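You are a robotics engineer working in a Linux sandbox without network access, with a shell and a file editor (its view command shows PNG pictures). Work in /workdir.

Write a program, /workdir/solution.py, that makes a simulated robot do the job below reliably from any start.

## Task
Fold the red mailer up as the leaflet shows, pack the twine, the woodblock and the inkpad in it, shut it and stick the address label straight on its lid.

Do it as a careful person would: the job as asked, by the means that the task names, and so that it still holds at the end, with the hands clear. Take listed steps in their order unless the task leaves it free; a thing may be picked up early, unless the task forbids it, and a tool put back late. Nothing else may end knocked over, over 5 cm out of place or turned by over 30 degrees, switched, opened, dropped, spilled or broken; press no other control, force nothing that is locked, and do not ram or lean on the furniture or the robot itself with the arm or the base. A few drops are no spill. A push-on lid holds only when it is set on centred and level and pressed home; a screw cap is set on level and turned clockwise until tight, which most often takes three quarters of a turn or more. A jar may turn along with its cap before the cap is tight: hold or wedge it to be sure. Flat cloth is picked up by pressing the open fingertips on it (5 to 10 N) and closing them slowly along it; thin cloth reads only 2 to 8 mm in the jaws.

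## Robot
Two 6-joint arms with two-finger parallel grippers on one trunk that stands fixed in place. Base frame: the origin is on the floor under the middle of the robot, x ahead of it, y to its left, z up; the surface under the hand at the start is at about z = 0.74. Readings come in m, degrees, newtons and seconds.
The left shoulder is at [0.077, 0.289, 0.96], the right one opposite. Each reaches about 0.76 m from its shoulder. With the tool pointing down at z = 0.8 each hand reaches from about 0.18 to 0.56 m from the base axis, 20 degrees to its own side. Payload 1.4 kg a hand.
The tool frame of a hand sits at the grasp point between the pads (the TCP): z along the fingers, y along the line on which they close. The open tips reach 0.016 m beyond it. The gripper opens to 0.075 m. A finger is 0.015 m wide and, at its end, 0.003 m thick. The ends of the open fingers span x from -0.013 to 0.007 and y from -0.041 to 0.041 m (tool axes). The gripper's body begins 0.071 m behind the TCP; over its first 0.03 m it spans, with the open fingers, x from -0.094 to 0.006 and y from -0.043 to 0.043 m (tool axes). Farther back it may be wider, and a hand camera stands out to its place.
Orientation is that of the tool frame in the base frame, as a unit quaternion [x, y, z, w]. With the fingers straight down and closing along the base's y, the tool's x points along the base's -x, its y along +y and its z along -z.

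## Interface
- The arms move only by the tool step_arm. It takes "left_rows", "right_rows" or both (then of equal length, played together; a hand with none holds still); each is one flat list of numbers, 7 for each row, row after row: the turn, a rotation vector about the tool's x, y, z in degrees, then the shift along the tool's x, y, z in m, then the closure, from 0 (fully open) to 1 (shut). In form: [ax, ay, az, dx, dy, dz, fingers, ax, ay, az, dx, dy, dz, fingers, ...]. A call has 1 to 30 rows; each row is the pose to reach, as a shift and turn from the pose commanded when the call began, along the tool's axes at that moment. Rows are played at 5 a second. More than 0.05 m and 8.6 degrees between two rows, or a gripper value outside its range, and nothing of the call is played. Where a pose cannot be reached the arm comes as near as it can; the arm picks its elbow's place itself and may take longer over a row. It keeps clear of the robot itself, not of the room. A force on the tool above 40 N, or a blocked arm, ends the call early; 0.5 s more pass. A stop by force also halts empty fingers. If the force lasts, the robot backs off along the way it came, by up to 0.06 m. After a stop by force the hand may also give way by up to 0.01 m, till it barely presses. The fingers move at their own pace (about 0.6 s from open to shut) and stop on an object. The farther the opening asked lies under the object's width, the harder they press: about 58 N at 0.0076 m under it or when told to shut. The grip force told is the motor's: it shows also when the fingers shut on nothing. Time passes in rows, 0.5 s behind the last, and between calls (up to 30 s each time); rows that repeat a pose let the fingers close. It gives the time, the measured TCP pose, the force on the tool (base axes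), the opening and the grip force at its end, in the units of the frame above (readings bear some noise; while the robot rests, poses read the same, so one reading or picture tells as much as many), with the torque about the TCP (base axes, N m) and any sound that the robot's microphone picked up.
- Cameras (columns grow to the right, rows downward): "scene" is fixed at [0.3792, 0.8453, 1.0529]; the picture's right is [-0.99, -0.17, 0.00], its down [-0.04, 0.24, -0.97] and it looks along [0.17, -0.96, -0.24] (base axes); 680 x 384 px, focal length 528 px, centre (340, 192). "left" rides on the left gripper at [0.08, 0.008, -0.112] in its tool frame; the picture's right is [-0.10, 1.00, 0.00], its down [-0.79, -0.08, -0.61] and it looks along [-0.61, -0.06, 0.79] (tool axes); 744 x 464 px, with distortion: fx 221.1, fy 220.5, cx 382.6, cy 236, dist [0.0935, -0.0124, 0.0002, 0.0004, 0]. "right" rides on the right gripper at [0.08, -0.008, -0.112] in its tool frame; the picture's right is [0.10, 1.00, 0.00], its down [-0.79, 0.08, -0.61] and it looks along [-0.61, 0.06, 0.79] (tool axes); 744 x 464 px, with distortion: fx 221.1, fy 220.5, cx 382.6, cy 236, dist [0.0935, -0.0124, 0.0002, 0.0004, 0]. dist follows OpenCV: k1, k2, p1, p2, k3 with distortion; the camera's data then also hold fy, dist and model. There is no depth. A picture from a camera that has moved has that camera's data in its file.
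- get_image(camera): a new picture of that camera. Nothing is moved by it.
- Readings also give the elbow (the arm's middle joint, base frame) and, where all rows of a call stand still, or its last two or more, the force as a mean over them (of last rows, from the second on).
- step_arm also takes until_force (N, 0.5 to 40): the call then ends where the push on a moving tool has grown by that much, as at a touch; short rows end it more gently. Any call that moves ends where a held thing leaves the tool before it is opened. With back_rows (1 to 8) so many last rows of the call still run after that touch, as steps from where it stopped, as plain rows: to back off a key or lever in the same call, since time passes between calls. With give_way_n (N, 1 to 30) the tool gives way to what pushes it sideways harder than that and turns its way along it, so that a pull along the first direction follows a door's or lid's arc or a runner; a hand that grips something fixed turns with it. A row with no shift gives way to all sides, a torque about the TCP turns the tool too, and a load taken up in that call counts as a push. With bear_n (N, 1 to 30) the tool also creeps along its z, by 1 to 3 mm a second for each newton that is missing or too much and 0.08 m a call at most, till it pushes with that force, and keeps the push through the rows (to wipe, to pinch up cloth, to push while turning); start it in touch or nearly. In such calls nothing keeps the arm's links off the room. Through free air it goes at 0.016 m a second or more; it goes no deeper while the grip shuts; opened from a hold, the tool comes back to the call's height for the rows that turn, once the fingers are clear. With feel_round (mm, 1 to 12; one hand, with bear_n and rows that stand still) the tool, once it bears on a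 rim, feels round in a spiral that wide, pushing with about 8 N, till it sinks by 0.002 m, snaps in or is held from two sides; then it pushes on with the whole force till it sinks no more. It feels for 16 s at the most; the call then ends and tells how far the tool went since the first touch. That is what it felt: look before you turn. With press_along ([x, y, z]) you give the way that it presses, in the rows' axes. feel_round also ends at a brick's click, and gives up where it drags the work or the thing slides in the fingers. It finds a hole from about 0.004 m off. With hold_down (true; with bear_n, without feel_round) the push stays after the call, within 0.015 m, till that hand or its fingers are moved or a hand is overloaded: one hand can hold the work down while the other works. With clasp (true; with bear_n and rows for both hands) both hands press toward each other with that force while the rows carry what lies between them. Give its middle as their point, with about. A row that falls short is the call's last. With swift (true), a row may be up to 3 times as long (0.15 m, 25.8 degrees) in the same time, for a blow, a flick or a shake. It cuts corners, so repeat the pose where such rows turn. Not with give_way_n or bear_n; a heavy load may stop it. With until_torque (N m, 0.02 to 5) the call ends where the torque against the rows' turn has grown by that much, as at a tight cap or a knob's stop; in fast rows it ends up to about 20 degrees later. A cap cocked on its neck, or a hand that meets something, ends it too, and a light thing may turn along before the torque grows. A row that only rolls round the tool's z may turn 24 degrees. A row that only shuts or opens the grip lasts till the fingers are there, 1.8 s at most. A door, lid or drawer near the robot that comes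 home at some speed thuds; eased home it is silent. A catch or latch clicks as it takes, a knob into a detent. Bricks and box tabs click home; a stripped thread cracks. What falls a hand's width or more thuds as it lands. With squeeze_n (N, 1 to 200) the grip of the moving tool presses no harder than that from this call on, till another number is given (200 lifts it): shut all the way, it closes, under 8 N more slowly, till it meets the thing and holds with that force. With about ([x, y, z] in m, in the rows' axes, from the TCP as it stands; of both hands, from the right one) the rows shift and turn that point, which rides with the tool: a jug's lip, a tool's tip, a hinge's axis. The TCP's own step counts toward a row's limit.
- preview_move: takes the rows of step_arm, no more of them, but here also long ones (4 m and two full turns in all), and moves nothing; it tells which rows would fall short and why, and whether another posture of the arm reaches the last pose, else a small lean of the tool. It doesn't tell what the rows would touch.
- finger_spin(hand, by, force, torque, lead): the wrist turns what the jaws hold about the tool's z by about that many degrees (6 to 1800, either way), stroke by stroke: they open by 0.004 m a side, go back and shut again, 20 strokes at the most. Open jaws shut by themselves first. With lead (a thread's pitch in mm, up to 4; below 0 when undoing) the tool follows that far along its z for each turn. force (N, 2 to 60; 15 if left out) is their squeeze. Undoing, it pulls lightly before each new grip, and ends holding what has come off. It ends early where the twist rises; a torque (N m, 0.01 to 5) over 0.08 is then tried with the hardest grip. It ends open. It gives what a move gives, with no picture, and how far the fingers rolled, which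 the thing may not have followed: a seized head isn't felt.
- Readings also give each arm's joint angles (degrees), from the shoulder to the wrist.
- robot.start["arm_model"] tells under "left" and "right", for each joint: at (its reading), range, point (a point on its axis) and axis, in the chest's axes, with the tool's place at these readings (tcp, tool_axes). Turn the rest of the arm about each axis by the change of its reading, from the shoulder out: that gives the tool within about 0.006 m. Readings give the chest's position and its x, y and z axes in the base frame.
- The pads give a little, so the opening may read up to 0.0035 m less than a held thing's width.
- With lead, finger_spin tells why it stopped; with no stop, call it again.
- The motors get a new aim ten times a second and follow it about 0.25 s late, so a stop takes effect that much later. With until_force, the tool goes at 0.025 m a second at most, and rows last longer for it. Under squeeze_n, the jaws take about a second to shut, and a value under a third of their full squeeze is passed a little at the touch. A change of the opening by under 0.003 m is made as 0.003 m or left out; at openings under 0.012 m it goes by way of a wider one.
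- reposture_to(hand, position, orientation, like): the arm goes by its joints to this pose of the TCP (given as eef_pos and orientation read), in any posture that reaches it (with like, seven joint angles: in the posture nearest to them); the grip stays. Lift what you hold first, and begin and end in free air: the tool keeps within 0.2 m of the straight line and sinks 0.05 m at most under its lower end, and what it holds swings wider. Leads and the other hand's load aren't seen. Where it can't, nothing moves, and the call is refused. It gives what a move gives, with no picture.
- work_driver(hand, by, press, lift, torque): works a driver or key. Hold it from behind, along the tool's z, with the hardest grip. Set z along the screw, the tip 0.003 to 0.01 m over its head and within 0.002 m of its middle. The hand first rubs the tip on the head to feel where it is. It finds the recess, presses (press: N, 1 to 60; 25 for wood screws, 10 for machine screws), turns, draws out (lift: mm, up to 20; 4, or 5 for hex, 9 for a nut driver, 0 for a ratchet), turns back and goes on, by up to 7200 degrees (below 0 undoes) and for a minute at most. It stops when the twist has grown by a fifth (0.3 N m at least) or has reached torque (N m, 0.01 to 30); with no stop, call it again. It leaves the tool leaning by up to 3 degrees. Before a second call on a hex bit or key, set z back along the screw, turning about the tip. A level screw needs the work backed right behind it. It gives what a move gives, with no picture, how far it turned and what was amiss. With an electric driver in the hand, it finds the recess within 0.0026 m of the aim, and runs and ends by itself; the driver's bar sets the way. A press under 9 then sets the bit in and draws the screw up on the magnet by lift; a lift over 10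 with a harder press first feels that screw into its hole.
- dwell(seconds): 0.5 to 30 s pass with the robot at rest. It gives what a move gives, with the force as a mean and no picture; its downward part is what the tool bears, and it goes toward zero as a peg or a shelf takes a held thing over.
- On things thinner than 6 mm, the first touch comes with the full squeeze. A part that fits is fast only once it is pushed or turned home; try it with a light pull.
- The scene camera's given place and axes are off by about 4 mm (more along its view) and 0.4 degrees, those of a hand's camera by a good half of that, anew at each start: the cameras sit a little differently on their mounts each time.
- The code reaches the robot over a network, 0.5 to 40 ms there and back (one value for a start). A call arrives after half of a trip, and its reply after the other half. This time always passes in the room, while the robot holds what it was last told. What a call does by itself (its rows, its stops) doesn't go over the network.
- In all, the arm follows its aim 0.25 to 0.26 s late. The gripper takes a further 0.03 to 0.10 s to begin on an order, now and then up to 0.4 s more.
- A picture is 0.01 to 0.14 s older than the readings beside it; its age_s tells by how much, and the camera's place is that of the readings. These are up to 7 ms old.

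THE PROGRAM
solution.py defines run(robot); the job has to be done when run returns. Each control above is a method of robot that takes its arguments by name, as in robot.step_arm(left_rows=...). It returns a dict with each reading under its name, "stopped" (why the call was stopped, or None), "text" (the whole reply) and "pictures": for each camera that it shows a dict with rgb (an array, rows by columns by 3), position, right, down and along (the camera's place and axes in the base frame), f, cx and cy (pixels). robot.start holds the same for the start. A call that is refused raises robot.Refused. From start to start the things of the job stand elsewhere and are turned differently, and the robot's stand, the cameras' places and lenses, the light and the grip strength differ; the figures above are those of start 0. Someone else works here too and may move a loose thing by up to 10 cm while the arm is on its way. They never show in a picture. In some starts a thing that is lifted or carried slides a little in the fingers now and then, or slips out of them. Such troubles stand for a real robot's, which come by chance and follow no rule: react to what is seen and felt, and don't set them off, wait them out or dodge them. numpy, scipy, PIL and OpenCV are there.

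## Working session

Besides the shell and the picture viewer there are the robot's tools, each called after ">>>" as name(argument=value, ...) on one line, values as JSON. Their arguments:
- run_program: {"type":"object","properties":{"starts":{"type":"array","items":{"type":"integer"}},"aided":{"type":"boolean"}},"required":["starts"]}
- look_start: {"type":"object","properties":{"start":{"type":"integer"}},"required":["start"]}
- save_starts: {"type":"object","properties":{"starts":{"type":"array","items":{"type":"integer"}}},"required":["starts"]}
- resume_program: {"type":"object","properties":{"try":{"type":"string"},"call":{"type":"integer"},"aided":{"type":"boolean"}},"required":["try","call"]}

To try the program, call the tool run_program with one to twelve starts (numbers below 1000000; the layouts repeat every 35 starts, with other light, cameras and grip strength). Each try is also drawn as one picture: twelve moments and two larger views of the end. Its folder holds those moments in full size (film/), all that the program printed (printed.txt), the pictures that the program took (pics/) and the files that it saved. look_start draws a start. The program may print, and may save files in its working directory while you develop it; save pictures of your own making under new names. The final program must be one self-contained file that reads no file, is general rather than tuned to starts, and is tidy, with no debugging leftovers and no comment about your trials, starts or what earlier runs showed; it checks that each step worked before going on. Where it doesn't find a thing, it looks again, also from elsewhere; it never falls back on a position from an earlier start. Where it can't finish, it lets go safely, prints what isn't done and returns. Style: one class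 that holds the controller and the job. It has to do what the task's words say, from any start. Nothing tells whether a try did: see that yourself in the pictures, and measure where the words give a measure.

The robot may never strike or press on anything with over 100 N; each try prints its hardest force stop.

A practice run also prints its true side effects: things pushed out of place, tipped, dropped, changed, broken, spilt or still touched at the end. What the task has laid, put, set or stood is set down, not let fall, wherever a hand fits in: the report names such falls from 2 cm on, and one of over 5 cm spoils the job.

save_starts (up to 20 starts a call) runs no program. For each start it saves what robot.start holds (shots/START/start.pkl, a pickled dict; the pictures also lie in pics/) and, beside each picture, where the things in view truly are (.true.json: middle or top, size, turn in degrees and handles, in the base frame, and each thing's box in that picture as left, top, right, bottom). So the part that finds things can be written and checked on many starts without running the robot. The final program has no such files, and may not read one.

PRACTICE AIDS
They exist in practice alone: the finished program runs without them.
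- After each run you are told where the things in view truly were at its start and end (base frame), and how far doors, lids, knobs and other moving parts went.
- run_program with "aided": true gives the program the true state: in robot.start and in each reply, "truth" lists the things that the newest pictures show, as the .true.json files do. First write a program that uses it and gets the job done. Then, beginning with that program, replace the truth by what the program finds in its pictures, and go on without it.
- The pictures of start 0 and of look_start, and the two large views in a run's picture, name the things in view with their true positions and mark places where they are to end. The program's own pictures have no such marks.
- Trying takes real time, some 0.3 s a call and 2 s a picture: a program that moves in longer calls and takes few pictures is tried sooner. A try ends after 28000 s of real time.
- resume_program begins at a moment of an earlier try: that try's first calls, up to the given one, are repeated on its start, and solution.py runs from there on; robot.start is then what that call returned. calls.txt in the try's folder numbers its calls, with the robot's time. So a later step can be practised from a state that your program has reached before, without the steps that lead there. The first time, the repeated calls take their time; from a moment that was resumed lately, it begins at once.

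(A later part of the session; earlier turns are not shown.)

```bash
cd /workdir && cat src/00_head.py src/01_model.py src/02_state.py
```

```text
import re
from contextlib import suppress
from itertools import product

import cv2
import numpy as np
from numpy.linalg import norm
from scipy.linalg import block_diag
from scipy.spatial.transform import Rotation

HANDS = LEFT, RIGHT = "left", "right"
SIDE = {"left": 1.0, "right": -1.0}
OTHER = {"left": "right", "right": "left"}
DOWN = np.diag([-1.0, 1.0, -1.0])
UP = np.array([0.0, 0.0, 1.0])
TABLE = 0.74
FEEDER = 0.075
LABEL_SPOT = np.array([0.018, 0.0, 0.0585])
OPEN = 0.075
TIP = np.array([0.0, 0.0, 0.0155])

# Arm: joint ranges (degrees), joint stiffness (N m a degree) and link lengths (m).
Q_LOW = np.array([-148.0, -88.0, 2.0, -88.0, 2.0, -118.0])
Q_HIGH = np.array([173.0, 118.0, 175.0, 88.0, 178.0, 118.0])
STIFFNESS = np.radians([250.0, 330.0, 270.0, 20.0, 18.0, 12.0])
SLACK = np.array([0.03, 0.03, 0.03, 0.1, 0.1, 0.1])
FLEX = 0.12
JOINT_LEVER = np.array([0.45, 0.4, 0.4, 0.25, 0.2, 0.2])
SHOULDER, UPPER, FORE, FORE_OFF, WRIST, HAND, HAND_OFF = 0.0202, 0.264, 0.2448, 0.06, 0.0735, 0.1668, 0.044


def rot(axis, degrees):
    """Rotation matrix about "x", "y", "z" or a given unit vector."""
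    if isinstance(axis, str):
        axis = np.eye(3)["xyz".index(axis)]
    return cv2.Rodrigues(np.radians(degrees) * np.asarray(axis, float))[0]


def pose(p=(0.0, 0.0, 0.0), R=None):
    T = np.eye(4)
    T[:3, 3] = p
    if R is not None:
        T[:3, :3] = R
    return T


def inv(T):
    return pose(-T[:3, :3].T @ T[:3, 3], T[:3, :3].T)


def apply(T, points):
    return np.asarray(points, float) @ T[:3, :3].T + T[:3, 3]


def raised(T, height):
    return pose(height * UP) @ T


def cos_sin(degrees):
    return np.array([np.cos(np.radians(degrees)), np.sin(np.radians(degrees))])


def turn_of(R):
    """Rotation vector in degrees."""
    return Rotation.from_matrix(R[:3, :3]).as_rotvec(degrees=True)


def turned(vector):
    """Rotation matrix of a rotation vector in degrees."""
    return cv2.Rodrigues(np.radians(np.asarray(vector, float)))[0]


def unit(v):
    v = np.asarray(v, float)
    return v / norm(v, axis=-1, keepdims=True)


def wrap(degrees, period=360.0):
    return (degrees + period / 2) % period - period / 2


def blend(A, B, t):
    return pose(A[:3, 3] + t * (B[:3, 3] - A[:3, 3]), A[:3, :3] @ turned(t * turn_of(inv(A) @ B)))


def arm_base(hand):
    return np.array([0.06, 0.3 * SIDE[hand], 0.96])


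def arm_chain(hand, q):
    """Points on the six joint axes, the axes, and the tool's pose."""
    s = SIDE[hand]
    R = rot("z", -s * q[0])
    points, axes = [arm_base(hand)], [-s * UP]
    for link, angle in (([SHOULDER, 0, 0], q[1]), ([0, 0, UPPER], q[2]), ([-FORE_OFF, 0, FORE], q[3])):
        points.append(points[-1] + R @ link)
        axes.append(R[:, 1])
        R = R @ rot("y", angle)
    points += [points[-1] + WRIST * R[:, 2]] * 2
    axes.append(-s * R[:, 0])
    R = R @ rot("x", -s * (q[4] - 90))
    axes.append(-s * R[:, 2])
    R = R @ rot("z", -s * q[5])
    return np.array(points), np.array(axes), pose(points[-1] + R @ [HAND_OFF, 0, HAND], R)


def arm_angles(hand, T):
    """Joint angles for a tool pose, and how many degrees they stay inside their ranges."""
    s = SIDE[hand]
    wrist = apply(T, [-HAND_OFF, 0, -HAND]) - arm_base(hand)
    heading = np.degrees(np.arctan2(wrist[1], wrist[0]))
    R = rot("z", -heading) @ T[:3, :3]
    pitch = np.degrees(np.arctan2(R[0, 2], R[2, 2])) % 360
    swing = np.degrees(np.arcsin(np.clip(-R[1, 2], -1, 1)))
    roll = np.degrees(np.arctan2(R[1, 0], R[1, 1]))
    out = np.hypot(*wrist[:2]) - SHOULDER - WRIST * np.sin(np.radians(pitch))
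    up = wrist[2] - WRIST * np.cos(np.radians(pitch))
    fore = np.hypot(FORE, FORE_OFF)
    cosine = (out ** 2 + up ** 2 - UPPER ** 2 - fore ** 2) / (2 * UPPER * fore)
    bend = np.arccos(np.clip(cosine, -1, 1))
    lift = np.degrees(np.arctan2(out, up) - np.arctan2(fore * np.sin(bend), UPPER + fore * np.cos(bend)))
    elbow = np.degrees(bend + np.arctan2(FORE_OFF, FORE))
    q = np.array([-s * heading, lift, elbow, pitch - lift - elbow, 90 - s * swing, -s * roll])
    margin = min((q - Q_LOW).min(), (Q_HIGH - q).min(), np.degrees(bend) - 12 - 100 * max(cosine - 1, 0))
    return q, margin


def within_reach(hand, T):
    """A tool pose, turned a little about the fingertips if a joint would be at its limit."""
    for _ in range(16):
        if arm_angles(hand, T)[1] > 1:
            return T
        T = max((T @ pose(TIP, rot(axis, step)) @ pose(-TIP) for axis in "xyz" for step in (-1.5, 1.5)),
                key=lambda near: arm_angles(hand, near)[1])
    raise Trouble(f"the {hand} arm cannot reach that far")


def hand_axes(heading, lean=0.0, tilt=0.0):
    """Tool orientation. The gripper's bulge faces the heading; lean swings the fingertips toward the heading,
    tilt swings them to its left."""
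    return rot("z", heading) @ rot("x", tilt) @ rot("y", -lean) @ DOWN


def hand_balls(gap):
    """Balls (x, y, z, radius in tool axes) that cover fingers, gripper body and camera."""
    balls = [(x, side * (gap * 500 + r / 2), z, r) for side in (-1, 1) for x, z, r in
             ((0, 8, 7), (-5, -8, 11), (-5, -28, 13), (-24, -28, 13), (-6, -54, 17), (-30, -54, 17), (-55, -56, 16),
              (-80, -64, 16))]
    balls += [(x, y, -80, 17) for x in (-8, -32, -56, -80) for y in (-29, 0, 29)]
    balls += [(-44, 0, z, 32) for z in (-105, -135, -165, -195)] + [(-85, 0, -100, 20)]
    balls += [(x, 0, -122, 10) for x in (0, 20, 40, 60)] + [(85, 0, -120, 17)]
    return np.array(balls) / 1000


def arm_balls(hand, tip, gap):
    """Balls that cover a hand with its fingertips at a pose, and its arm."""
    tool = tip @ pose(-TIP)
    points, axes, _ = arm_chain(hand, arm_angles(hand, tool)[0])
    balls = hand_balls(gap)
    out = SIDE[hand] * axes[4]
    wrist = [(*(points[4] + 0.06 * out), 0.038), (*((points[3] + points[4]) / 2 + 0.04 * out), 0.035)]
    arm = [(*(points[3] + t * (points[2] - points[3])), 0.042 + 0.018 * t ** 2) for t in np.linspace(0, 1, 6)]
    arm += [(*(points[2] + t * (points[1] - points[2])), 0.045) for t in (0.2, 0.4)]
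    return np.r_[np.c_[apply(tool, balls[:, :3]), balls[:, 3]], wrist, arm]


def block_gap(balls, frame, half):
    """Distance from each ball to a block with the given half sizes."""
    beyond = np.abs(apply(inv(frame), balls[..., :3])) - half
    return norm(beyond.clip(0), axis=-1) + beyond.max(-1).clip(None, 0) - balls[..., 3]


def ball_gap(a, b):
    return (norm(a[..., None, :3] - b[:, :3], axis=-1) - b[:, 3]).min(-1) - a[..., 3]


TRUNK = (pose([0.055, 0, 0.848]), np.array([0.115, 0.5, 0.033]))


CARD = 0.003


def mailer_panels():
    """The flat blank in mm (x to the right, y toward the lid): parent, a point on the crease, its axis, outline."""
    def both(half):
        return half + [(-x, y) for x, y in half[::-1]]

    ear = [(85, 59), (135, 60), (137.1, 63), (137.1, 96.5), (112.5, 110.4), (85, 112.2)]
    panels = {
        "base": (None, (0, 0), (1, 0), both([(88, -56.5), (88, 56.5)])),
        "front": ("base", (0, -56.5), (-1, 0), both([(85, -114), (85, -56.5)])),
        "back": ("base", (0, 56.5), (1, 0), both([(85, 56.5), (85, 114)])),
        "lid": ("back", (0, 114), (1, 0), both([(77, 114), (77, 224)])),
        "tuck": ("lid", (0, 224), (1, 0), both([(72, 224), (72, 255), (69.5, 265), (62, 272.3), (52, 275)])),
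    }
    sided = {
        "front ear": ("front", 84.8, [(x, -y) for x, y in ear[::-1]]),
        "back ear": ("back", 84.8, ear),
        "outer": ("base", 88.2, [(88, -57.8), (146.2, -57.8), (146.2, 57.8), (88, 57.8)]),
        "top": ("{} outer", 146.2, [(146.2, -53.5), (153, -53.5), (153, 53.5), (146.2, 53.5)]),
        "inner": ("{} top", 153, [(153, -53.5), (209, -50.5), (209, 50.5), (153, 53.5)]),
        "wing": ("lid", 77, [(77, 116.5), (90, 121), (100, 128.2), (110, 139.2), (118, 150.5), (125.9, 164.5),
                             (125.9, 200.5), (77, 217.5)]),
    }
    for side, s in (("left", -1), ("right", 1)):
        for name, (parent, x, outline) in sided.items():
            panels[f"{side} {name}"] = (parent.format(side), (s * x, 0), (0, -s),
                                        [(s * u, v) for u, v in outline[::s]])
    return {name: (parent, np.array([*at, 0]) / 1000, np.array([*axis, 0.0]), np.array(outline) / 1000)
            for name, (parent, at, axis, outline) in panels.items()}


PANELS = mailer_panels()
CREASES = list(PANELS)[1:]


def lineage(name):
    """A panel and the panels that carry it, without the base."""
    return [] if name == "base" else [name] + lineage(PANELS[name][0])


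def panel_frames(box, angles):
    """For each panel, the pose that takes flat blank coordinates to the room."""
    frames = {"base": box}
    for name in CREASES:
        parent, at, axis, _ = PANELS[name]
        R = rot(axis, angles.get(name, 0.0))
        frames[name] = frames[parent] @ pose(at - R @ at, R)
    return frames


def outline_normals(outline):
    step = np.roll(outline, -1, 0) - outline
    return unit(np.c_[step[:, 1], -step[:, 0]])


def beyond_outline(outline, points):
    """How far plane points lie outside a convex outline (below 0: inside)."""
    normals = outline_normals(outline)
    return (points[..., :2] @ normals.T - (outline * normals).sum(1)).max(-1)


def panel_gap(balls, name, frame):
    local = apply(inv(frame), balls[..., :3])
    return np.hypot(beyond_outline(PANELS[name][3], local).clip(0), local[..., 2]) - balls[..., 3] - CARD / 2


def blank_gap(box, points):
    """How far points lie outside the flat blank, seen from above."""
    local = apply(inv(box), points)
    return np.min([beyond_outline(panel[3], local) for panel in PANELS.values()], axis=0)


def edge_samples(spacing=0.005):
    """Points along the panels' edges: panel, place, outward normal, whether the edge is a cut one."""
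    samples = []
    for name, (_, _, _, outline) in PANELS.items():
        for a, b, n in zip(outline, np.roll(outline, -1, 0), outline_normals(outline)):
            count = int(norm(b - a) / spacing)
            for t in (np.arange(count) + 0.5) / max(count, 1):
                p = a + t * (b - a)
                notch = name == "front" and abs(p[0]) < 0.013 and n[1] < -0.9
                tab = abs(p[0]) > 0.2085 and 0.016 < abs(p[1]) < 0.044
                joined = any(beyond_outline(PANELS[o][3], p + 0.0008 * n) < 0 for o in PANELS if o != name)
                if not (notch or tab):
                    samples.append((name, [*p, 0], [*n, 0], not joined))
    slot = [((80, y), (1, 0)) for y in (22, 27, 32, 37)] + [((85.3, y), (-1, 0)) for y in (22, 27, 32, 37)]
    for p, n in slot + [((82.6, 18), (0, 1)), ((82.6, 41.5), (0, -1))]:
        samples += [("base", [a * p[0] / 1000, b * p[1] / 1000, 0], [a * n[0], b * n[1], 0], True)
                    for a in (-1, 1) for b in (-1, 1)]
    return [np.array(column) for column in zip(*samples)]


EDGE_PANEL, EDGE_POINT, EDGE_NORMAL, EDGE_CUT = edge_samples()
EDGE_INDEX = np.array([list(PANELS).index(name) for name in EDGE_PANEL])


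def first_hit(frames, eye, points):
    """Along the rays from the eye through points: the nearest panel's index and its distance (1 at the point)."""
    nearest, index = np.full(points.shape[:-1], np.inf), np.full(points.shape[:-1], -1)
    for i, (name, T) in enumerate(frames.items()):
        start, way = apply(inv(T), eye), (points - eye) @ T[:3, :3]
        for face in (-CARD / 2, CARD / 2):
            t = (face - start[2]) / np.where(np.abs(way[..., 2]) < 1e-9, 1e-9, way[..., 2])
            hit = (t > 0) & (t < nearest) & (beyond_outline(PANELS[name][3], start + t[..., None] * way) < 1e-4)
            nearest[hit], index[hit] = t[hit], i
    return index, nearest


def project(view, points):
    """Pixels of room points; NaN for points that the camera cannot see."""
    local = apply(inv(view["pose"]), points)
    flat = local[..., :2] / np.where(local[..., 2:] > 0.01, local[..., 2:], np.nan)
    r2 = (flat ** 2).sum(-1, keepdims=True)
    k1, k2, p1, p2, k3 = view["dist"]
    gain = np.where(r2 < 4.5, 1 + r2 * (k1 + r2 * (k2 + r2 * k3)), np.nan)
    skew = np.array([p2, p1])
    return (flat * (gain + 2 * (flat @ skew)[..., None]) + r2 * skew) * view["focal"] + view["centre"]


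def rays(view, pixels):
    K = np.array([[view["focal"][0], 0, view["centre"][0]], [0, view["focal"][1], view["centre"][1]], [0, 0, 1]])
    pixels = np.asarray(pixels, float)
    flat = cv2.undistortPointsIter(pixels.reshape(-1, 1, 2), K, view["dist"], None, None, (3, 30, 1e-6))[:, 0]
    return (np.c_[flat, np.ones(len(flat))] @ view["pose"][:3, :3].T).reshape(*pixels.shape[:-1], 3)


def on_level(view, pixels, z):
    """Where the rays through pixels meet the level plane at height z."""
    eye, way = view["pose"][:3, 3], rays(view, pixels)
    return eye + way * (z - eye[2]) / np.minimum(way[..., 2:], -1e-3)


def sample(image, pixels):
    """Image values at pixels given as a 2-D grid; 0 outside the picture."""
    pixels = np.nan_to_num(pixels, nan=-9).clip(-9, 9999).astype(np.float32)
    return cv2.remap(image, pixels[..., 0], pixels[..., 1], cv2.INTER_LINEAR)


def make_view(picture, balance):
    rgb = cv2.GaussianBlur(picture["rgb"] * np.float32(balance), (0, 0), 0.6)
    R = Rotation.from_matrix(np.c_[picture["right"], picture["down"], picture["along"]]).as_matrix()
    return {"rgb": rgb, "pose": pose(picture["position"], R), "centre": np.array([picture["cx"], picture["cy"]]) - 0.5,
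            "focal": np.array([picture["f"], picture.get("fy", picture["f"])]),
            "dist": np.asarray(picture.get("dist", np.zeros(5)), float)}


def redness(rgb):
    """About 0.45 on the card and under 0.2 on wood, paper and the robot."""
    return (rgb[..., 0] - rgb[..., 1]) / (rgb[..., 0] + rgb[..., 1] + 12)


def is_card(rgb):
    return (redness(rgb) > 0.27) & (rgb[..., 2] > 0.66 * rgb[..., 1] - 4)


# The estimate: errors of each arm, of the scene camera, the mailer's pose and its creases (degrees and mm).
# An arm has joint offsets, camera turn and shift, base turn and shift, shoulder length and joint sag.
ARM_SPREAD = np.array([1, 1, 1, 3, 3, 3] + [0.25] * 3 + [2.5] * 3 + [0.4, 0.6, 0.01] + [9, 4, 4] + [2] + [0.05, 0.1, 0.2])
ARM_USUAL = np.array([0] * 12 + [0, -0.8, 0] + [0] * 4 + [0.05, 0.05, 0.42])
PART = {"left": slice(0, 22), "right": slice(22, 44), "scene": slice(44, 50), "box": slice(50, 56)}
CREASE_AT = {name: 56 + i for i, name in enumerate(CREASES)}
LINK_MASS = np.array([1.3, 0.9, 0.45, 0.4, 0.7])


def camera_mount(hand):
    s = SIDE[hand]
    axes = np.array([[-0.0975 * s, 0.9952, 0], [-0.787, -0.0771 * s, -0.6121], [-0.6092, -0.0597 * s, 0.7908]])
    return pose([0.0795, 0.0078 * s, -0.112], Rotation.from_matrix(axes.T).as_matrix())


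def true_tool(hand, errors, q):
    """Where the tool really is when the motors read the angles q."""
    points, axes, T = arm_chain(hand, q)
    centres = np.r_[(points[1:5] + points[2:6]) / 2, [apply(T, [-HAND_OFF, 0, -0.09])]]
    q = q + errors[:6]
    for j in (1, 2, 3):
        lever = LINK_MASS[j - 1:] @ (centres[j - 1:] - points[j])
        q[j] += errors[18 + j] * 9.81 * (lever[0] * axes[j, 1] - lever[1] * axes[j, 0])
    shift = (errors[15:18] + errors[18] * unit(points[1] - points[0])) / 1000
    return pose(points[0] + shift, turned(errors[12:15])) @ pose(-points[0]) @ arm_chain(hand, q)[2]


class Trouble(Exception):
    """A step of the job could not be done."""
```

```bash
cd /workdir && cat src/10_core.py src/80_dev.py
```

```text
class Job:
    def __init__(self, robot):
        self.robot = robot
        self.now = robot.start
        self.cmd = {hand: self.read(hand) for hand in HANDS}
        self.gap = dict.fromkeys(HANDS, OPEN)
        self.mirror = 1
        self.things, self.sites = {}, {}
        self.porter = {**dict.fromkeys(GOODS, LEFT), "label": RIGHT}
        self.seated, self.clicks = False, 0
        self.map = dict.fromkeys(("edge", "low", "tall"), np.ones(MAP.shape[:2]))
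        self.balance = {}
        self.x = np.r_[ARM_USUAL, ARM_USUAL, np.zeros(12 + len(CREASES))]
        self.cov = np.diag(np.r_[ARM_SPREAD, ARM_SPREAD, [0.4] * 3, [4, 4, 8], [0.1] * (6 + len(CREASES))] ** 2)

    # ------------------------------------------------------------------ moving

    def take(self, reply):
        """Keep a reply's readings, and count the clicks of tabs that go home."""
        self.now = reply
        self.clicks += reply["text"].count("click")

    def read(self, hand):
        return pose(self.now[f"{hand}_eef_pos"], Rotation.from_quat(self.now[f"{hand}_orientation"]).as_matrix())

    def real(self, hand, reading):
        """The fingertips' real pose for a tool pose as the motors have it."""
        return true_tool(hand, self.x[PART[hand]], arm_angles(hand, reading)[0]) @ pose(TIP)

    def as_read(self, hand, tip):
        """The tool pose that the motors must have for the fingertips to be at a real pose."""
        reading = tip @ pose(-TIP)
        for _ in range(3):
            q = arm_angles(hand, reading)[0]
            reading = tip @ pose(-TIP) @ inv(true_tool(hand, self.x[PART[hand]], q)) @ arm_chain(hand, q)[2]
        return reading

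    def tip(self, hand):
        return self.real(hand, self.read(hand))

    def aim(self, hand):
        return self.real(hand, self.cmd[hand])

    def pushing(self, hand, tip, force, point=None):
        """Where to aim the fingertips so that the soft joints leave them at a pose, pushing with a force."""
        q = arm_angles(hand, self.as_read(hand, tip))[0]
        points, axes, _ = arm_chain(hand, q)
        torques = (axes * np.cross((tip[:3, 3] if point is None else point) - points, force)).sum(1)
        return self.real(hand, arm_chain(hand, q + torques / STIFFNESS)[2])

    def ahead(self, hand, tip):
        """Where to aim the fingertips so that they get to a pose if they trail their aim as they do now."""
        lag = self.aim(hand)[:3, 3] - self.tip(hand)[:3, 3]
        return pose(lag * min(1.0, 0.022 / (norm(lag) + 1e-9))) @ tip

    def margin(self, hand, tip):
        return arm_angles(hand, self.as_read(hand, tip))[1]

    def legs(self, hand, stations, speed):
        """For stations (fingertip poses, or pairs of pose and gap), the motor pose, the gap and the rows needed."""
        legs, last, gap = [], self.cmd[hand], self.gap[hand]
        for station in stations:
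            tip, gap = station if isinstance(station, tuple) else (station, gap)
            goal = last if tip is None else within_reach(hand, self.as_read(hand, tip))
            step, last = inv(last) @ goal, goal
            legs.append((goal, gap, int(max(norm(step[:3, 3]) * 5 / speed, norm(turn_of(step)) / 8.3)) + 1))
        return legs

    def rows_to(self, hand, legs):
        rows = [(self.cmd[hand], self.gap[hand])]
        for goal, new_gap, count in legs:
            last, gap = rows[-1]
            rows += [(blend(last, goal, t), gap + t * (new_gap - gap)) for t in np.arange(1, count + 1) / count]
        return rows[1:]

    def play(self, paths, speed=0.24, carrying=False, in_step=False):
        """Move hands through their stations together. Returns whether all of it was played."""
        legs = {hand: self.legs(hand, stations, speed) for hand, stations in paths.items()}
        if in_step:
            legs = {hand: [(*own[:2], max(own[2], other[2])) for own, other in zip(legs[hand], legs[OTHER[hand]])]
                    for hand in HANDS}
        rows = {hand: self.rows_to(hand, own) for hand, own in legs.items()}
        length = max(map(len, rows.values()))
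        rows = {hand: own + own[-1:] * (length - len(own)) for hand, own in rows.items()}
        for first in range(0, length, 30):
            flat, begin = {}, dict(self.cmd)
            for hand, own in rows.items():
                steps = [(inv(begin[hand]) @ T, gap) for T, gap in own[first:first + 30]]
                flat[f"{hand}_rows"] = [float(v) for D, gap in steps
                                        for v in (*turn_of(D), *D[:3, 3], np.clip(1 - gap / OPEN, 0, 1))]
                self.cmd[hand], self.gap[hand] = own[first:first + 30][-1]
            self.take(self.robot.step_arm(**flat))
            if self.now["stopped"] or "out of reach" in self.now["text"]:
                row = re.search(r"row (\d+)(.*left the tool|: the arm can't|: joint)", self.now["text"])
                self.reset_aims()
                played = first + int(row[1]) - ("tool" in row[2]) if row else length
                if carrying or played >= length:
                    return False
                # Card that gives way between the fingers, or a row that falls short, is no reason to leave the rest undone.
                rest = {hand: rows[hand][played:] if hand in rows else [(begin[hand], self.gap[hand])] for hand in HANDS}
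                return self.play({hand: [(self.real(hand, T), gap) for T, gap in rest[hand]] for hand in HANDS})
        return True

    def reset_aims(self):
        """After a stop, aim each arm at where it has come to rest, so that its aim is known again."""
        for hand in HANDS:
            self.cmd[hand] = self.read(hand)
            point, turn, like = (list(self.now[f"{hand}_{key}"]) for key in ("eef_pos", "orientation", "joint angles"))
            with suppress(self.robot.Refused):
                self.take(self.robot.reposture_to(hand=hand, position=point, orientation=turn, like=like))

    def move(self, hand, *stations, **options):
        return self.play({hand: stations}, **options)

    def fingers(self, hand, gap):
        self.move(hand, (None, gap), None, None)

    def wait(self, seconds):
        self.take(self.robot.dwell(seconds=seconds))

    def settle(self, hand, tip):
        """Make up for what the joints fall short of a pose in free air."""
        for _ in range(3):
            miss = inv(self.tip(hand)) @ tip
            near = norm(miss[:3, 3]) < 0.0025 and norm(turn_of(miss)) < 1.5
            if near or not self.move(hand, self.aim(hand) @ blend(np.eye(4), miss, 0.8)):
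                break

    def room_gaps(self, balls):
        """For each fixed obstacle, its distance from each ball."""
        gaps = {"trunk": block_gap(balls, *TRUNK),
                "tall": map_value(self.map["tall"], balls) - balls[..., 3] + 0.3 * (balls[..., 2] - TABLE)}
        if "label" in self.things:
            gaps["feeder"] = block_gap(balls, *feeder_block(self.things["label"]))
        return gaps

    def gaps(self, hand, balls):
        """For each obstacle, its distance from each of an arm's balls."""
        other = OTHER[hand]
        gaps = self.room_gaps(balls)
        gaps.update({name: block_gap(balls, placed(self.things[name]), [*THINGS[name][3][0][0].max(0), 0.018])
                     for name in GOODS if name in self.things})
        gaps.update({name: panel_gap(balls, name, T) for name, T in panel_frames(self.box(), self.angles()).items()})
        gaps["arm"] = ball_gap(balls, arm_balls(other, self.tip(other), self.gap[other]))
        gaps["table"] = balls[..., 2] - balls[..., 3] - TABLE
        return gaps

    def clearance(self, hand, tips, gap, but=(), load=(-0.03, 0.0)):
        """For each pose, the arm's least distance from an obstacle. load: how far ahead a held ball is, its radius."""
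        balls = np.array([[*arm_balls(hand, tip, gap), [*apply(tip, [0, 0, load[0]]), load[1]]] for tip in tips])
        return np.min([gaps for name, gaps in self.gaps(hand, balls).items() if name not in but], axis=0).min(1)

    def ease(self, hand, tips, gap, but=()):
        """How much room each of some poses leaves, to obstacles and (2 mm for a degree) to the joints' limits."""
        return np.minimum(self.clearance(hand, tips, gap, but), [0.002 * self.margin(hand, tip) for tip in tips])

    def route(self, hand, goal, gap, berth=0.025, **options):
        """Fingertip poses along a short way to a goal that keeps clear of all that is known."""
        def tips_at(postures):
            return np.array([true_tool(hand, self.x[PART[hand]], q) @ pose(TIP) for q in postures])

        def trace(*knots):
            tips = tips_at(a + t * (b - a) for a, b in zip(knots, knots[1:])
                           for t in np.linspace(0, 1, int(np.abs((b - a) * JOINT_LEVER).sum() / 2) + 2)[1:])
            needed = np.min([np.minimum(c + 6 * berth * norm(tips[:, :3, 3] - T[:3, 3], axis=1), berth)
                             for c, T in zip(at_ends, ends)], axis=0)
            return tips if (self.clearance(hand, tips, gap, **options) > needed - 0.003).all() else None

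        first, last = (arm_angles(hand, within_reach(hand, self.as_read(hand, T)))[0] for T in (self.aim(hand), goal))
        ends = tips_at((first, last))
        at_ends = self.clearance(hand, ends, gap, **options)
        rng, ways = np.random.default_rng(0), [[first, last]]
        for spread in np.linspace(0.03, 1, 700):
            shares = np.sort(rng.uniform(-0.2, 1.2, rng.integers(1, 3))).clip(0, 1)
            vias = [first + t * (last - first) + spread * rng.normal([0, -20, 0, 0, 0, 0], 25) for t in shares]
            ways.append([first, *np.clip(vias, Q_LOW + [9, 9, 30, 9, 9, 9], Q_HIGH - 9), last])
        for knots in sorted(ways, key=lambda way: norm(np.diff(way, axis=0) * JOINT_LEVER, axis=1).sum()):
            vias = tips_at(knots[1:-1])
            if not len(vias) or self.clearance(hand, vias, gap, **options).min() > min(*at_ends, berth):
                tips = trace(*knots)
                if tips is not None:
                    return [*tips[1:-1:2], goal]
        raise Trouble(f"there is no free way for the {hand} hand")

    def go(self, hand, goal, gap=0.0):
        """Travel through free air; if held up, give everything a wider berth."""
        for berth in (0.025, 0.055, 0.035, 0.01):
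            with suppress(Trouble):
                if self.move(hand, *[(tip, gap) for tip in self.route(hand, goal, max(gap, self.gap[hand]), berth)]):
                    return
            self.note('go failed', berth)  # dev
        raise Trouble(f"there is no free way for the {hand} hand")

    def park(self, *hands):
        """Take hands out of the way, to where their cameras overlook the table, or later the box."""
        for hand in hands:
            side = SIDE[hand]
            out = np.clip(side * self.box()[1, 3] - 0.05, 0, 0.09)
            x, y, lean = (0.33, 0.3, 45) if self.seated else (0.29, 0.34, 15)
            self.go(hand, pose([x - out / 2, side * (y + out), 0.94], hand_axes(-55 * side, lean)))

    def let_go(self, hand, gap, back=0.05):
        """Stop pushing, open the fingers and draw them straight back."""
        self.move(hand, (self.tip(hand), gap), None, self.tip(hand) @ pose([0, 0, -back]), speed=0.12)

    def lift(self, *hands, height=0.025):
        self.play({hand: [raised(self.tip(hand), height)] for hand in hands})

    def press(self, hand, tip, force=18.0):
        """Set the shut fingertips on the card and bear down on it."""
        self.go(hand, raised(tip, 0.012))
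        self.settle(hand, raised(tip, 0.012))
        self.move(hand, raised(tip, -0.002), None, self.pushing(hand, tip, -force * UP), speed=0.05)

    # ------------------------------------------------------------------ seeing

    def view(self, camera, picture=None):
        picture = picture or self.robot.get_image(camera=camera)["pictures"][camera]
        if camera not in self.balance:
            view = make_view(picture, 1)
            rgb = sample(view["rgb"], project(view, ground_grid((0.48, -0.05), 0.25, 0.01, TABLE)))
            ratio = WOOD / np.median(np.r_[rgb[is_wood(rgb) & (rgb[..., 0] < 250)], [WOOD]], axis=0)
            self.balance[camera] = ratio / ratio[0]
        view = make_view(picture, self.balance[camera])
        view.update(camera=camera, given=view["pose"], slack=np.full(6, 0.01), robot=robot_mask(view["rgb"]))
        if camera in HANDS:
            view["q"] = arm_angles(camera, self.read(camera))[0]
            view["lag"] = arm_angles(camera, self.cmd[camera])[0] - view["q"]
            view["slack"] = SLACK + 0.1 * np.abs(view["lag"])
        view["pose"] = self.camera_pose(view, self.x)
        view["straight"] = straighten(view)
        return view

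    @staticmethod
    def camera_pose(view, x):
        e = x[PART[view["camera"]]]
        if view["camera"] == "scene":
            return view["given"] @ pose(e[3:] / 1000, turned(e[:3]))
        mount = camera_mount(view["camera"]) @ pose(e[9:12] / 1000, turned(e[6:9]))
        return true_tool(view["camera"], e, view["q"] - FLEX * view["lag"]) @ mount

    def box(self, x=None):
        """The mailer's frame: the middle of its base, halfway through the card."""
        e = (self.x if x is None else x)[PART["box"]]
        return pose(e[3:] / 1000, turned([e[0], e[1], 0]) @ rot("z", e[2]))

    def angles(self, x=None):
        return dict(zip(CREASES, (self.x if x is None else x)[56:]))

    def forget(self, index, spread, value=None):
        self.cov[index, :] = self.cov[:, index] = 0
        self.cov[index, index] = spread ** 2
        if value is not None:
            self.x[index] = value

    def expect(self, crease, angle, spread):
        self.forget(CREASE_AT[crease], spread, angle)

    def box_moved(self, mm, degrees, place=None):
        """Widen the doubt about where the mailer lies, around a new place (x, y, yaw) if one is given."""
        if place is not None:
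            self.x[PART["box"]] = 0, 0, place[2], 1000 * place[0], 1000 * place[1], 1000 * (TABLE + CARD / 2)
        for index, spread in zip(range(50, 56), (0.05, 0.05, degrees, mm, mm, 0.1)):
            self.forget(index, spread)

    def find_edges(self, view, frames, reach):
        """Match the model's outline with the picture. Gives samples, their room points, found pixels, normals."""
        eye = view["pose"][:3, 3]
        T = np.array([frames[name] for name in EDGE_PANEL])
        middle = np.einsum("nij,nj->ni", T[:, :3, :3], EDGE_POINT) + T[:, :3, 3]
        out, face = np.einsum("nij,nj->ni", T[:, :3, :3], EDGE_NORMAL), T[:, :3, 2]
        along = np.cross(face, out)
        aside = unit(np.cross(along, middle - eye))
        aside *= np.sign((aside * out).sum(1))[:, None]
        facing = np.sign(((eye - middle) * face).sum(1))
        points = middle + face * CARD / 2 * np.where(EDGE_CUT, facing, np.sign((aside * face).sum(1)))[:, None]
        pixel = norm(points - eye, axis=1) / view["focal"][0]
        hits, depths = first_hit(frames, eye, points + aside * pixel[:, None] * np.array([-1.5, 1.5, 3.5])[:, None, None])
        cut_shows = EDGE_CUT & (-facing * (aside * face).sum(1) * CARD > pixel) & (depths[1] > 0.97)
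        inner_faces = np.array([apply(inv(frame), eye)[2] > 0 for frame in frames.values()] + [False])
        deeper = (facing < 0) & inner_faces[hits[2]]
        clear = (hits[0] == EDGE_INDEX) & ((hits[1:] < 0).all(0) | cut_shows | deeper | EDGE_CUT & (hits == 0).all(0))
        at = project(view, points)
        tangent = unit(project(view, points + 0.001 * along) - at)
        normal = np.c_[tangent[:, 1], -tangent[:, 0]]
        normal *= np.sign(((project(view, points + 0.001 * aside) - at) * normal).sum(1))[:, None]
        steps = np.arange(-reach - 2, reach + 2.01, 0.5)
        across = at[:, None] + steps[:, None] * normal[:, None]
        strip = sample(view["rgb"], across)
        level = strip[..., 0] - np.where(deeper, 2.4, 1.25)[:, None] * strip[..., 1]
        ends = is_card(strip)[:, :-8] & (level[:, 7:-1] < 0.62 * level[:, :-8]) & (strip[:, 8:, 0] > 0)
        before, fall, after = (level[:, k:k - 8] - level[:, k + 2:k - 6] for k in (2, 3, 4))
        peaks = ends & (fall > 5) & (fall >= before) & (fall > after) & (sample(view["robot"], across)[:, 8:] == 0)
        best = np.arange(len(at)), (peaks * fall / (1 + (steps[4:-4] / reach) ** 2)).argmax(1)
        good = clear & peaks[best]
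        shift = steps[best[1] + 4] + 0.25 * (after - before)[best] / np.maximum((2 * fall - before - after)[best], 1e-6)
        return np.flatnonzero(good), points[good], (at + shift[:, None] * normal)[good], normal[good]

    def edge_equations(self, view, x, reach):
        """Misses of the model's outline in a picture (pixels), and how they change with the estimate."""
        view["pose"] = camera = self.camera_pose(view, x)
        frames = panel_frames(self.box(x), self.angles(x))
        found, points, pixels, normals = self.find_edges(view, frames, reach)
        at = project(view, points)
        slope = np.stack([((project(view, points + 1e-4 * d) - at) * normals).sum(1) / 1e-4 for d in np.eye(3)], 1)
        J = np.zeros((len(found), len(x)))
        part = PART[view["camera"]]
        for k in range(part.start, part.stop):
            nudged = self.camera_pose(view, x + 0.01 * (np.arange(len(x)) == k))
            J[:, k] = ((apply(camera @ inv(nudged), points) - points) * slope).sum(1) / 0.01
        J[:, 50:53] = np.radians(np.cross(points - frames["base"][:3, 3], slope))
        J[:, 53:56] = slope / 1000
        for name in CREASES:
            _, hinge, axis, _ = PANELS[name]
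            carried = np.isin(EDGE_PANEL[found], [n for n in CREASES if name in lineage(n)])
            swing = np.cross(frames[name][:3, :3] @ axis, points - apply(frames[name], hinge))
            J[:, CREASE_AT[name]] = carried * np.radians((swing * slope).sum(1))
        trust = np.where(EDGE_CUT[found], 1.0, 0.5)
        return np.nan_to_num(((pixels - at) * normals).sum(1) * trust), np.nan_to_num(J * trust[:, None])

    def fit(self, views, reach=12):
        """Update the estimate with pictures of the mailer. Returns how many edge points agree with it.

        Each picture has six more unknowns of its own, for how the arm's joints give at that moment."""
        size, parts = len(self.x), [PART[view["camera"]].start + np.arange(6) for view in views]
        prior = np.linalg.inv(block_diag(self.cov, *(np.diag(view["slack"] ** 2) for view in views)))
        known = np.r_[self.x, np.zeros(6 * len(views))]
        mixes = np.array([np.eye(size, len(known))] * len(views))
        for i, part in enumerate(parts):
            mixes[i, part, size + 6 * i + np.arange(6)] = 1
        x = known.copy()
        for span in [r for r in (32, 32, 20, 12, 12, 7, 4, 3, 3) if r <= reach]:
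            equations = [self.edge_equations(view, mix @ x, span) for view, mix in zip(views, mixes)]
            misses = np.concatenate([miss for miss, _ in equations])
            J = np.concatenate([slopes @ mix for (_, slopes), mix in zip(equations, mixes)])
            weights = 1 / (max(0.6, span / 5) ** 2 + misses ** 2) / 4
            information = prior + J.T @ (weights[:, None] * J)
            x += np.linalg.solve(information, J.T @ (weights * misses) + prior @ (known - x))
        self.x, self.cov = x[:size], np.linalg.inv(information)[:size, :size]
        self.fitted = x[size:], misses  # dev
        for view, mix in zip(views, mixes):
            view["pose"] = self.camera_pose(view, mix @ x)
        return int((np.abs(misses) < 1).sum())

    def likeness(self, views, x):
        frames = panel_frames(self.box(x), self.angles(x))
        return sum(overlap(view, frames) for view in views)

    def climb(self, views, x, ranges, rounds):
        """Search some entries of an estimate (index: lowest and highest value) for the silhouette that fits best."""
        rng, index = np.random.default_rng(0), list(ranges)
        low, high = np.reshape(list(ranges.values()), (-1, 2)).T
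        best = self.likeness(views, x)
        for size in np.geomspace(0.5, 0.015, rounds * len(index)):
            trial = x.copy()
            step = size * (high - low) * rng.normal(size=len(index)) * rng.random(len(index)) ** 2
            trial[index] = np.clip(x[index] + step, low, high)
            score = self.likeness(views, trial)
            if score > best + 3:
                x, best = trial, score
        return x, best

    def look(self, *cameras, scan=()):
        """Take pictures and update the estimate: first by the silhouette, which finds a mailer that was moved and
        the creases to scan (name, lowest and highest angle), then by the edges."""
        views = [self.view(camera) for camera in cameras or HANDS]
        steady = [view for view in views if view["slack"].max() < 0.45] or views
        creases = {CREASE_AT[crease]: limits for crease, *limits in scan}
        x, best = self.climb(steady, self.x, creases, 60)
        shifts = {index: (x[index] - far, x[index] + far) for index, far in ((52, 35), (53, 110), (54, 110))}
        moved, score = self.climb(steady, x, {**creases, **shifts}, 150)
        self.gain = score - best  # dev
        if 10 < np.abs(moved - x)[52:55] @ [3, 1, 1] < (score - best - 100) / 12:
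            x = moved
            self.box_moved(4, 2, place_of(self.box(x)))
        for crease in set(CREASES) - set(self.flat_panels()):
            self.cov[CREASE_AT[crease], CREASE_AT[crease]] += 1 if abs(self.angles()[crease]) < 5 else 9
        for crease, _, _ in scan:
            self.expect(crease, x[CREASE_AT[crease]], 4)
        self.fit(views)
        return views

    def at(self, point, heading=0.0, lean=0.0, tilt=0.0, frame=None):
        """A fingertip pose from mailer coordinates in mm, mirrored left to right if the work is."""
        if self.mirror < 0:
            heading, tilt = 180 - heading, -tilt
        frame = self.box() if frame is None else frame
        return frame @ pose(np.multiply(point, [self.mirror, 1, 1]) / 1000, hand_axes(heading, lean, tilt))

    def lid(self, angle=None):
        """The lid's frame, now or at an angle: the middle of its crease, z along the lid, y out of its outer face."""
        angles = self.angles() if angle is None else {"back": 90, "lid": angle}
        return panel_frames(self.box(), angles)["lid"] @ pose([0, 0.114, 0], rot("x", -90))

    def way(self, vector):
        """A direction or force from mailer axes, mirrored likewise."""
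        return self.box()[:3, :3] @ np.multiply(vector, [self.mirror, 1, 1])
import pickle, base64, time, traceback, sys, io, zlib
np.set_printoptions(precision=0, suppress=True, linewidth=220, formatter={'float':lambda v:'%.0f'%v})
TRUE_NAME={'front':'front wall','back':'back wall','lid':'lid','tuck':'tuck flap'}
for _s in ('left','right'):
    TRUE_NAME.update({f'{_s} {a}':f'{_s} {b}' for a,b in {'front ear':'front ear','back ear':'back ear','outer':'outer wall','top':'wall top','inner':'inner wall','wing':'lid wing'}.items()})
SHORT={n:(n if ' ' not in n else n[0].upper()+n.split(' ',1)[1].replace('front ear','fe').replace('back ear','be')) for n in TRUE_NAME}
def draw_model(view, frames, sc=1):
    im=np.ascontiguousarray(view['rgb'].clip(0,255).astype(np.uint8)[:,:,::-1])
    if sc!=1: im=cv2.resize(im,None,fx=sc,fy=sc,interpolation=cv2.INTER_CUBIC)
    P=np.array([apply(frames[n],p) for n,p in zip(EDGE_PANEL,EDGE_POINT)])
    vis=first_hit(frames,view['pose'][:3,3],P)[1]>0.97
    for u in project(view,P[vis]):
        if np.isfinite(u).all() and abs(u).max()<3000: cv2.circle(im,tuple((((u+.5)*sc-.5)*16).astype(int)),12,(255,255,0),-1,cv2.LINE_AA,4)
    return im
def where(n=2): return '<'.join(f.name for f in traceback.extract_stack()[::-1] if f.name not in ('where','move','play','step_arm','call','look','recheck','<lambda>','fingers','go','legs','<dictcomp>'))[:22]
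class Tap:
    def __init__(s,robot,j): s.r=robot; s.j=j; s.start=robot.start; s.Refused=robot.Refused
    def __getattr__(s,name):
        def call(**k):
            o=getattr(s.r,name)(**k); j=s.j
            if name!='get_image': j.T={}
            for t in o.get('truth',[]):
                old=j.TT.get(t['name']); w=[f.name for f in traceback.extract_stack()]
                if old and 'centre' in t and t['name'] in('red mailer',) and norm(np.subtract(t['centre'],old['centre']))>.006 and {'go','pack'}&set(w): print('   BUMP[%.0f]'%j.now['time_s'],1000*np.subtract(t['centre'],old['centre']),'go' in w,where())
            j.T.update({t['name']:t for t in o.get('truth',[])}); j.TT.update(j.T)
            if name!='get_image':
                extra=[l for l in o['text'].split('\n') if not l.startswith(('left_','right_','chest','time_s')) and 'joints allow' not in l and 'so far' not in l and 'mean' not in l]
                if extra: print('   !![%.0f]'%o['time_s'],' / '.join(extra).replace('the commanded pose is now the measured one','').replace('approached as far as the arm can','').replace('(the readings are from after the stop)','')[:200],where())
            return o
        return call
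class Dev(Job):
    warn=False; n=0; stage=0; lastb=None
    def true_angles(self): return {n:self.T['red mailer '+t]['now'] for n,t in TRUE_NAME.items() if 'red mailer '+t in self.T}
    def note(self,*a): print('[%.0f]'%self.now['time_s'],*a)
    def seen(self,name,like,place):
        t=self.TT.get('address label' if name=='label' else name)
        e='' if not t else 'err %s %.0f z%.0f tilt%s'%(1000*(place[:2]-t['centre'][:2]),wrap(place[2]-t['yaw'],{'twine':1,'inkpad':90,'woodblock':180}.get(name,360)),1000*t['centre'][2],t['tilt'])
        self.note(' seen',name,'%.2f'%like,1000*place[:2],e)
    def view(self,camera,picture=None):
        v=super().view(camera,picture); self.n+=1; v['n']=self.n
        VIEWS.append({k:a for k,a in v.items() if k not in('rgb','straight','robot')}|{'jpg':cv2.imencode('.jpg',v['rgb'][:,:,::-1].clip(0,255).astype(np.uint8),[1,95])[1],'t':self.now['time_s'],'T':dict(self.T)})
        return v
    def look(self,*c,scan=()):
        x0,c0=self.x.copy(),self.cov.copy()
        V=super().look(*c,scan=scan); m=self.T.get('red mailer'); A=self.true_angles(); e=self.angles()
        LOOKS.append(dict(n=[v['n'] for v in V],x0=x0,cov0=c0,x=self.x.copy(),scan=scan,T=dict(self.T),t=self.now['time_s'],where=where()))
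        d=m and (place_of(self.box())-[*m['centre'][:2],m['yaw']])*[1000,1000,1]
        bad=' '.join('%s %.0f/%.0f'%(SHORT[n],e[n],a) for n,a in A.items() if abs(e[n]-a)>8 and 'top' not in n and 'inner' not in n or n in [s[0] for s in scan])
        if bad or m and (max(abs(d[:2]))>7 or abs(wrap(d[2]))>2): self.note(' look#%d'%V[0]['n'],where(),'err',d,bad)
        return V
    def show_map(self,V):
        O=np.array([sample(v['rgb'],project(v,MAP)) for v in V]); M=self.map
        im=np.take_along_axis(O,((O[...,0]-O[...,2])/(O.sum(-1)+30)*O[...,0]+.05*O[...,0]).argmax(0)[None,...,None],0)[0].clip(0,255).astype(np.uint8)[:,:,::-1].copy()
        im[abs(M['edge'])<.003]=255,0,0; im[abs(M['low']-.005)<.003]=0,160,0; im[abs(M['tall']+.005)<.003]=255,0,255
        cv2.imwrite('map.jpg',im.transpose(1,0,2)[::-1,::-1])
    def say(self,tag,hands=()):
        ang=self.true_angles(); m=self.T.get('red mailer')
        new={n:a for n,a in ang.items() if abs(a-SHOWN.get(n,0))>1.4}; SHOWN.update(new)
        hs=''.join(' |%s %s F%s g%.1f/%.0f'%(h[0],1000*(inv(self.box())@self.tip(h))[:3,3],np.array(self.now[h+'_contact_force'])@self.box()[:3,:3],1000*self.now[h+'_finger_gap'],self.now[h+'_grip_force']) for h in hands)
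        b=m and np.array([1000*m['centre'][0],1000*m['centre'][1],m['yaw'],m['tilt']]); nb=m and (self.lastb is None or abs(b-self.lastb).max()>2.5)
        if nb: self.lastb=b
        self.note(tag+':',' '.join('%s %.0f'%(SHORT[n],a) for n,a in new.items()),'|box %s'%b if nb else '',hs)
    def legs(self,h,st,sp):
        T=[x[0] if isinstance(x,tuple) else x for x in st]; T=[arm_angles(h,self.as_read(h,t)) for t in T if t is not None]
        if T and min(e[1] for e in T)<1: self.note('REACH',h,*min(T,key=lambda e:e[1]),where())
        return super().legs(h,st,sp)
    def save(self,tag):
        d={k:v for k,v in self.__dict__.items() if k not in('robot','now')}
        self.now=self.robot.dwell(seconds=0.5)
        pickle.dump((self.now['time_s'],d),open(f'ck_{tag}.pkl','wb'))
    def load(self):
        t=self.now['time_s']; tt,d=min(pickle.loads(zlib.decompress(base64.b64decode(SAVED))),key=lambda e:abs(e[0]-t))
        self.__dict__.update(d)
    def chain(self,stop=99):
        for i,(name,step) in enumerate(self.steps()):
            if self.stage<=i<stop:
                self.note('=====',i,name,'real %.0f'%(time.time()-T0)); step(); self.stage=i+1; self.save('%02d'%(i+1))
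        if stop==99: self.clear_hands(); self.note('DONE')
def run(robot):
    global T0
    j=Dev(robot); T0=time.time(); j.robot=Tap(robot,j); j.T={t['name']:t for t in robot.start.get('truth',[])}; j.TT=dict(j.T)
    if robot.start['time_s']>0.5: j.load()
    try: experiment(j)
    except Exception as e: j.note('EXC',repr(e),[f'{f.name}: {f.line[:60]}' for f in traceback.extract_tb(e.__traceback__)[1:] if f.name not in ('move','play','rows_to','chain','<dictcomp>')][-3:])
    for c in (*HANDS,'scene'): cv2.imwrite(f'end_{c}.jpg',draw_model(j.view(c),panel_frames(j.box(),j.angles())))
    SHOWN.clear(); j.say('END real %.0f'%(time.time()-T0))
    m=j.TT.get('red mailer')
    if m: print('  rel',*['%s %s %.0f t%d'%(n[:3],1000*apply(inv(placed([*m['centre'][:2],m['yaw']])),j.TT[n]['centre']),wrap(j.TT[n]['yaw']-m['yaw']),j.TT[n]['tilt']) for n in (*GOODS,'address label') if n in j.TT])
    pickle.dump((VIEWS,LOOKS),open('looks.pkl','wb'))
    sys.stdout=_out; open('log.txt','w').write(_log.getvalue())
SHOWN={};VIEWS=[];LOOKS=[]
_out=sys.stdout;_log=sys.stdout=io.StringIO()
```

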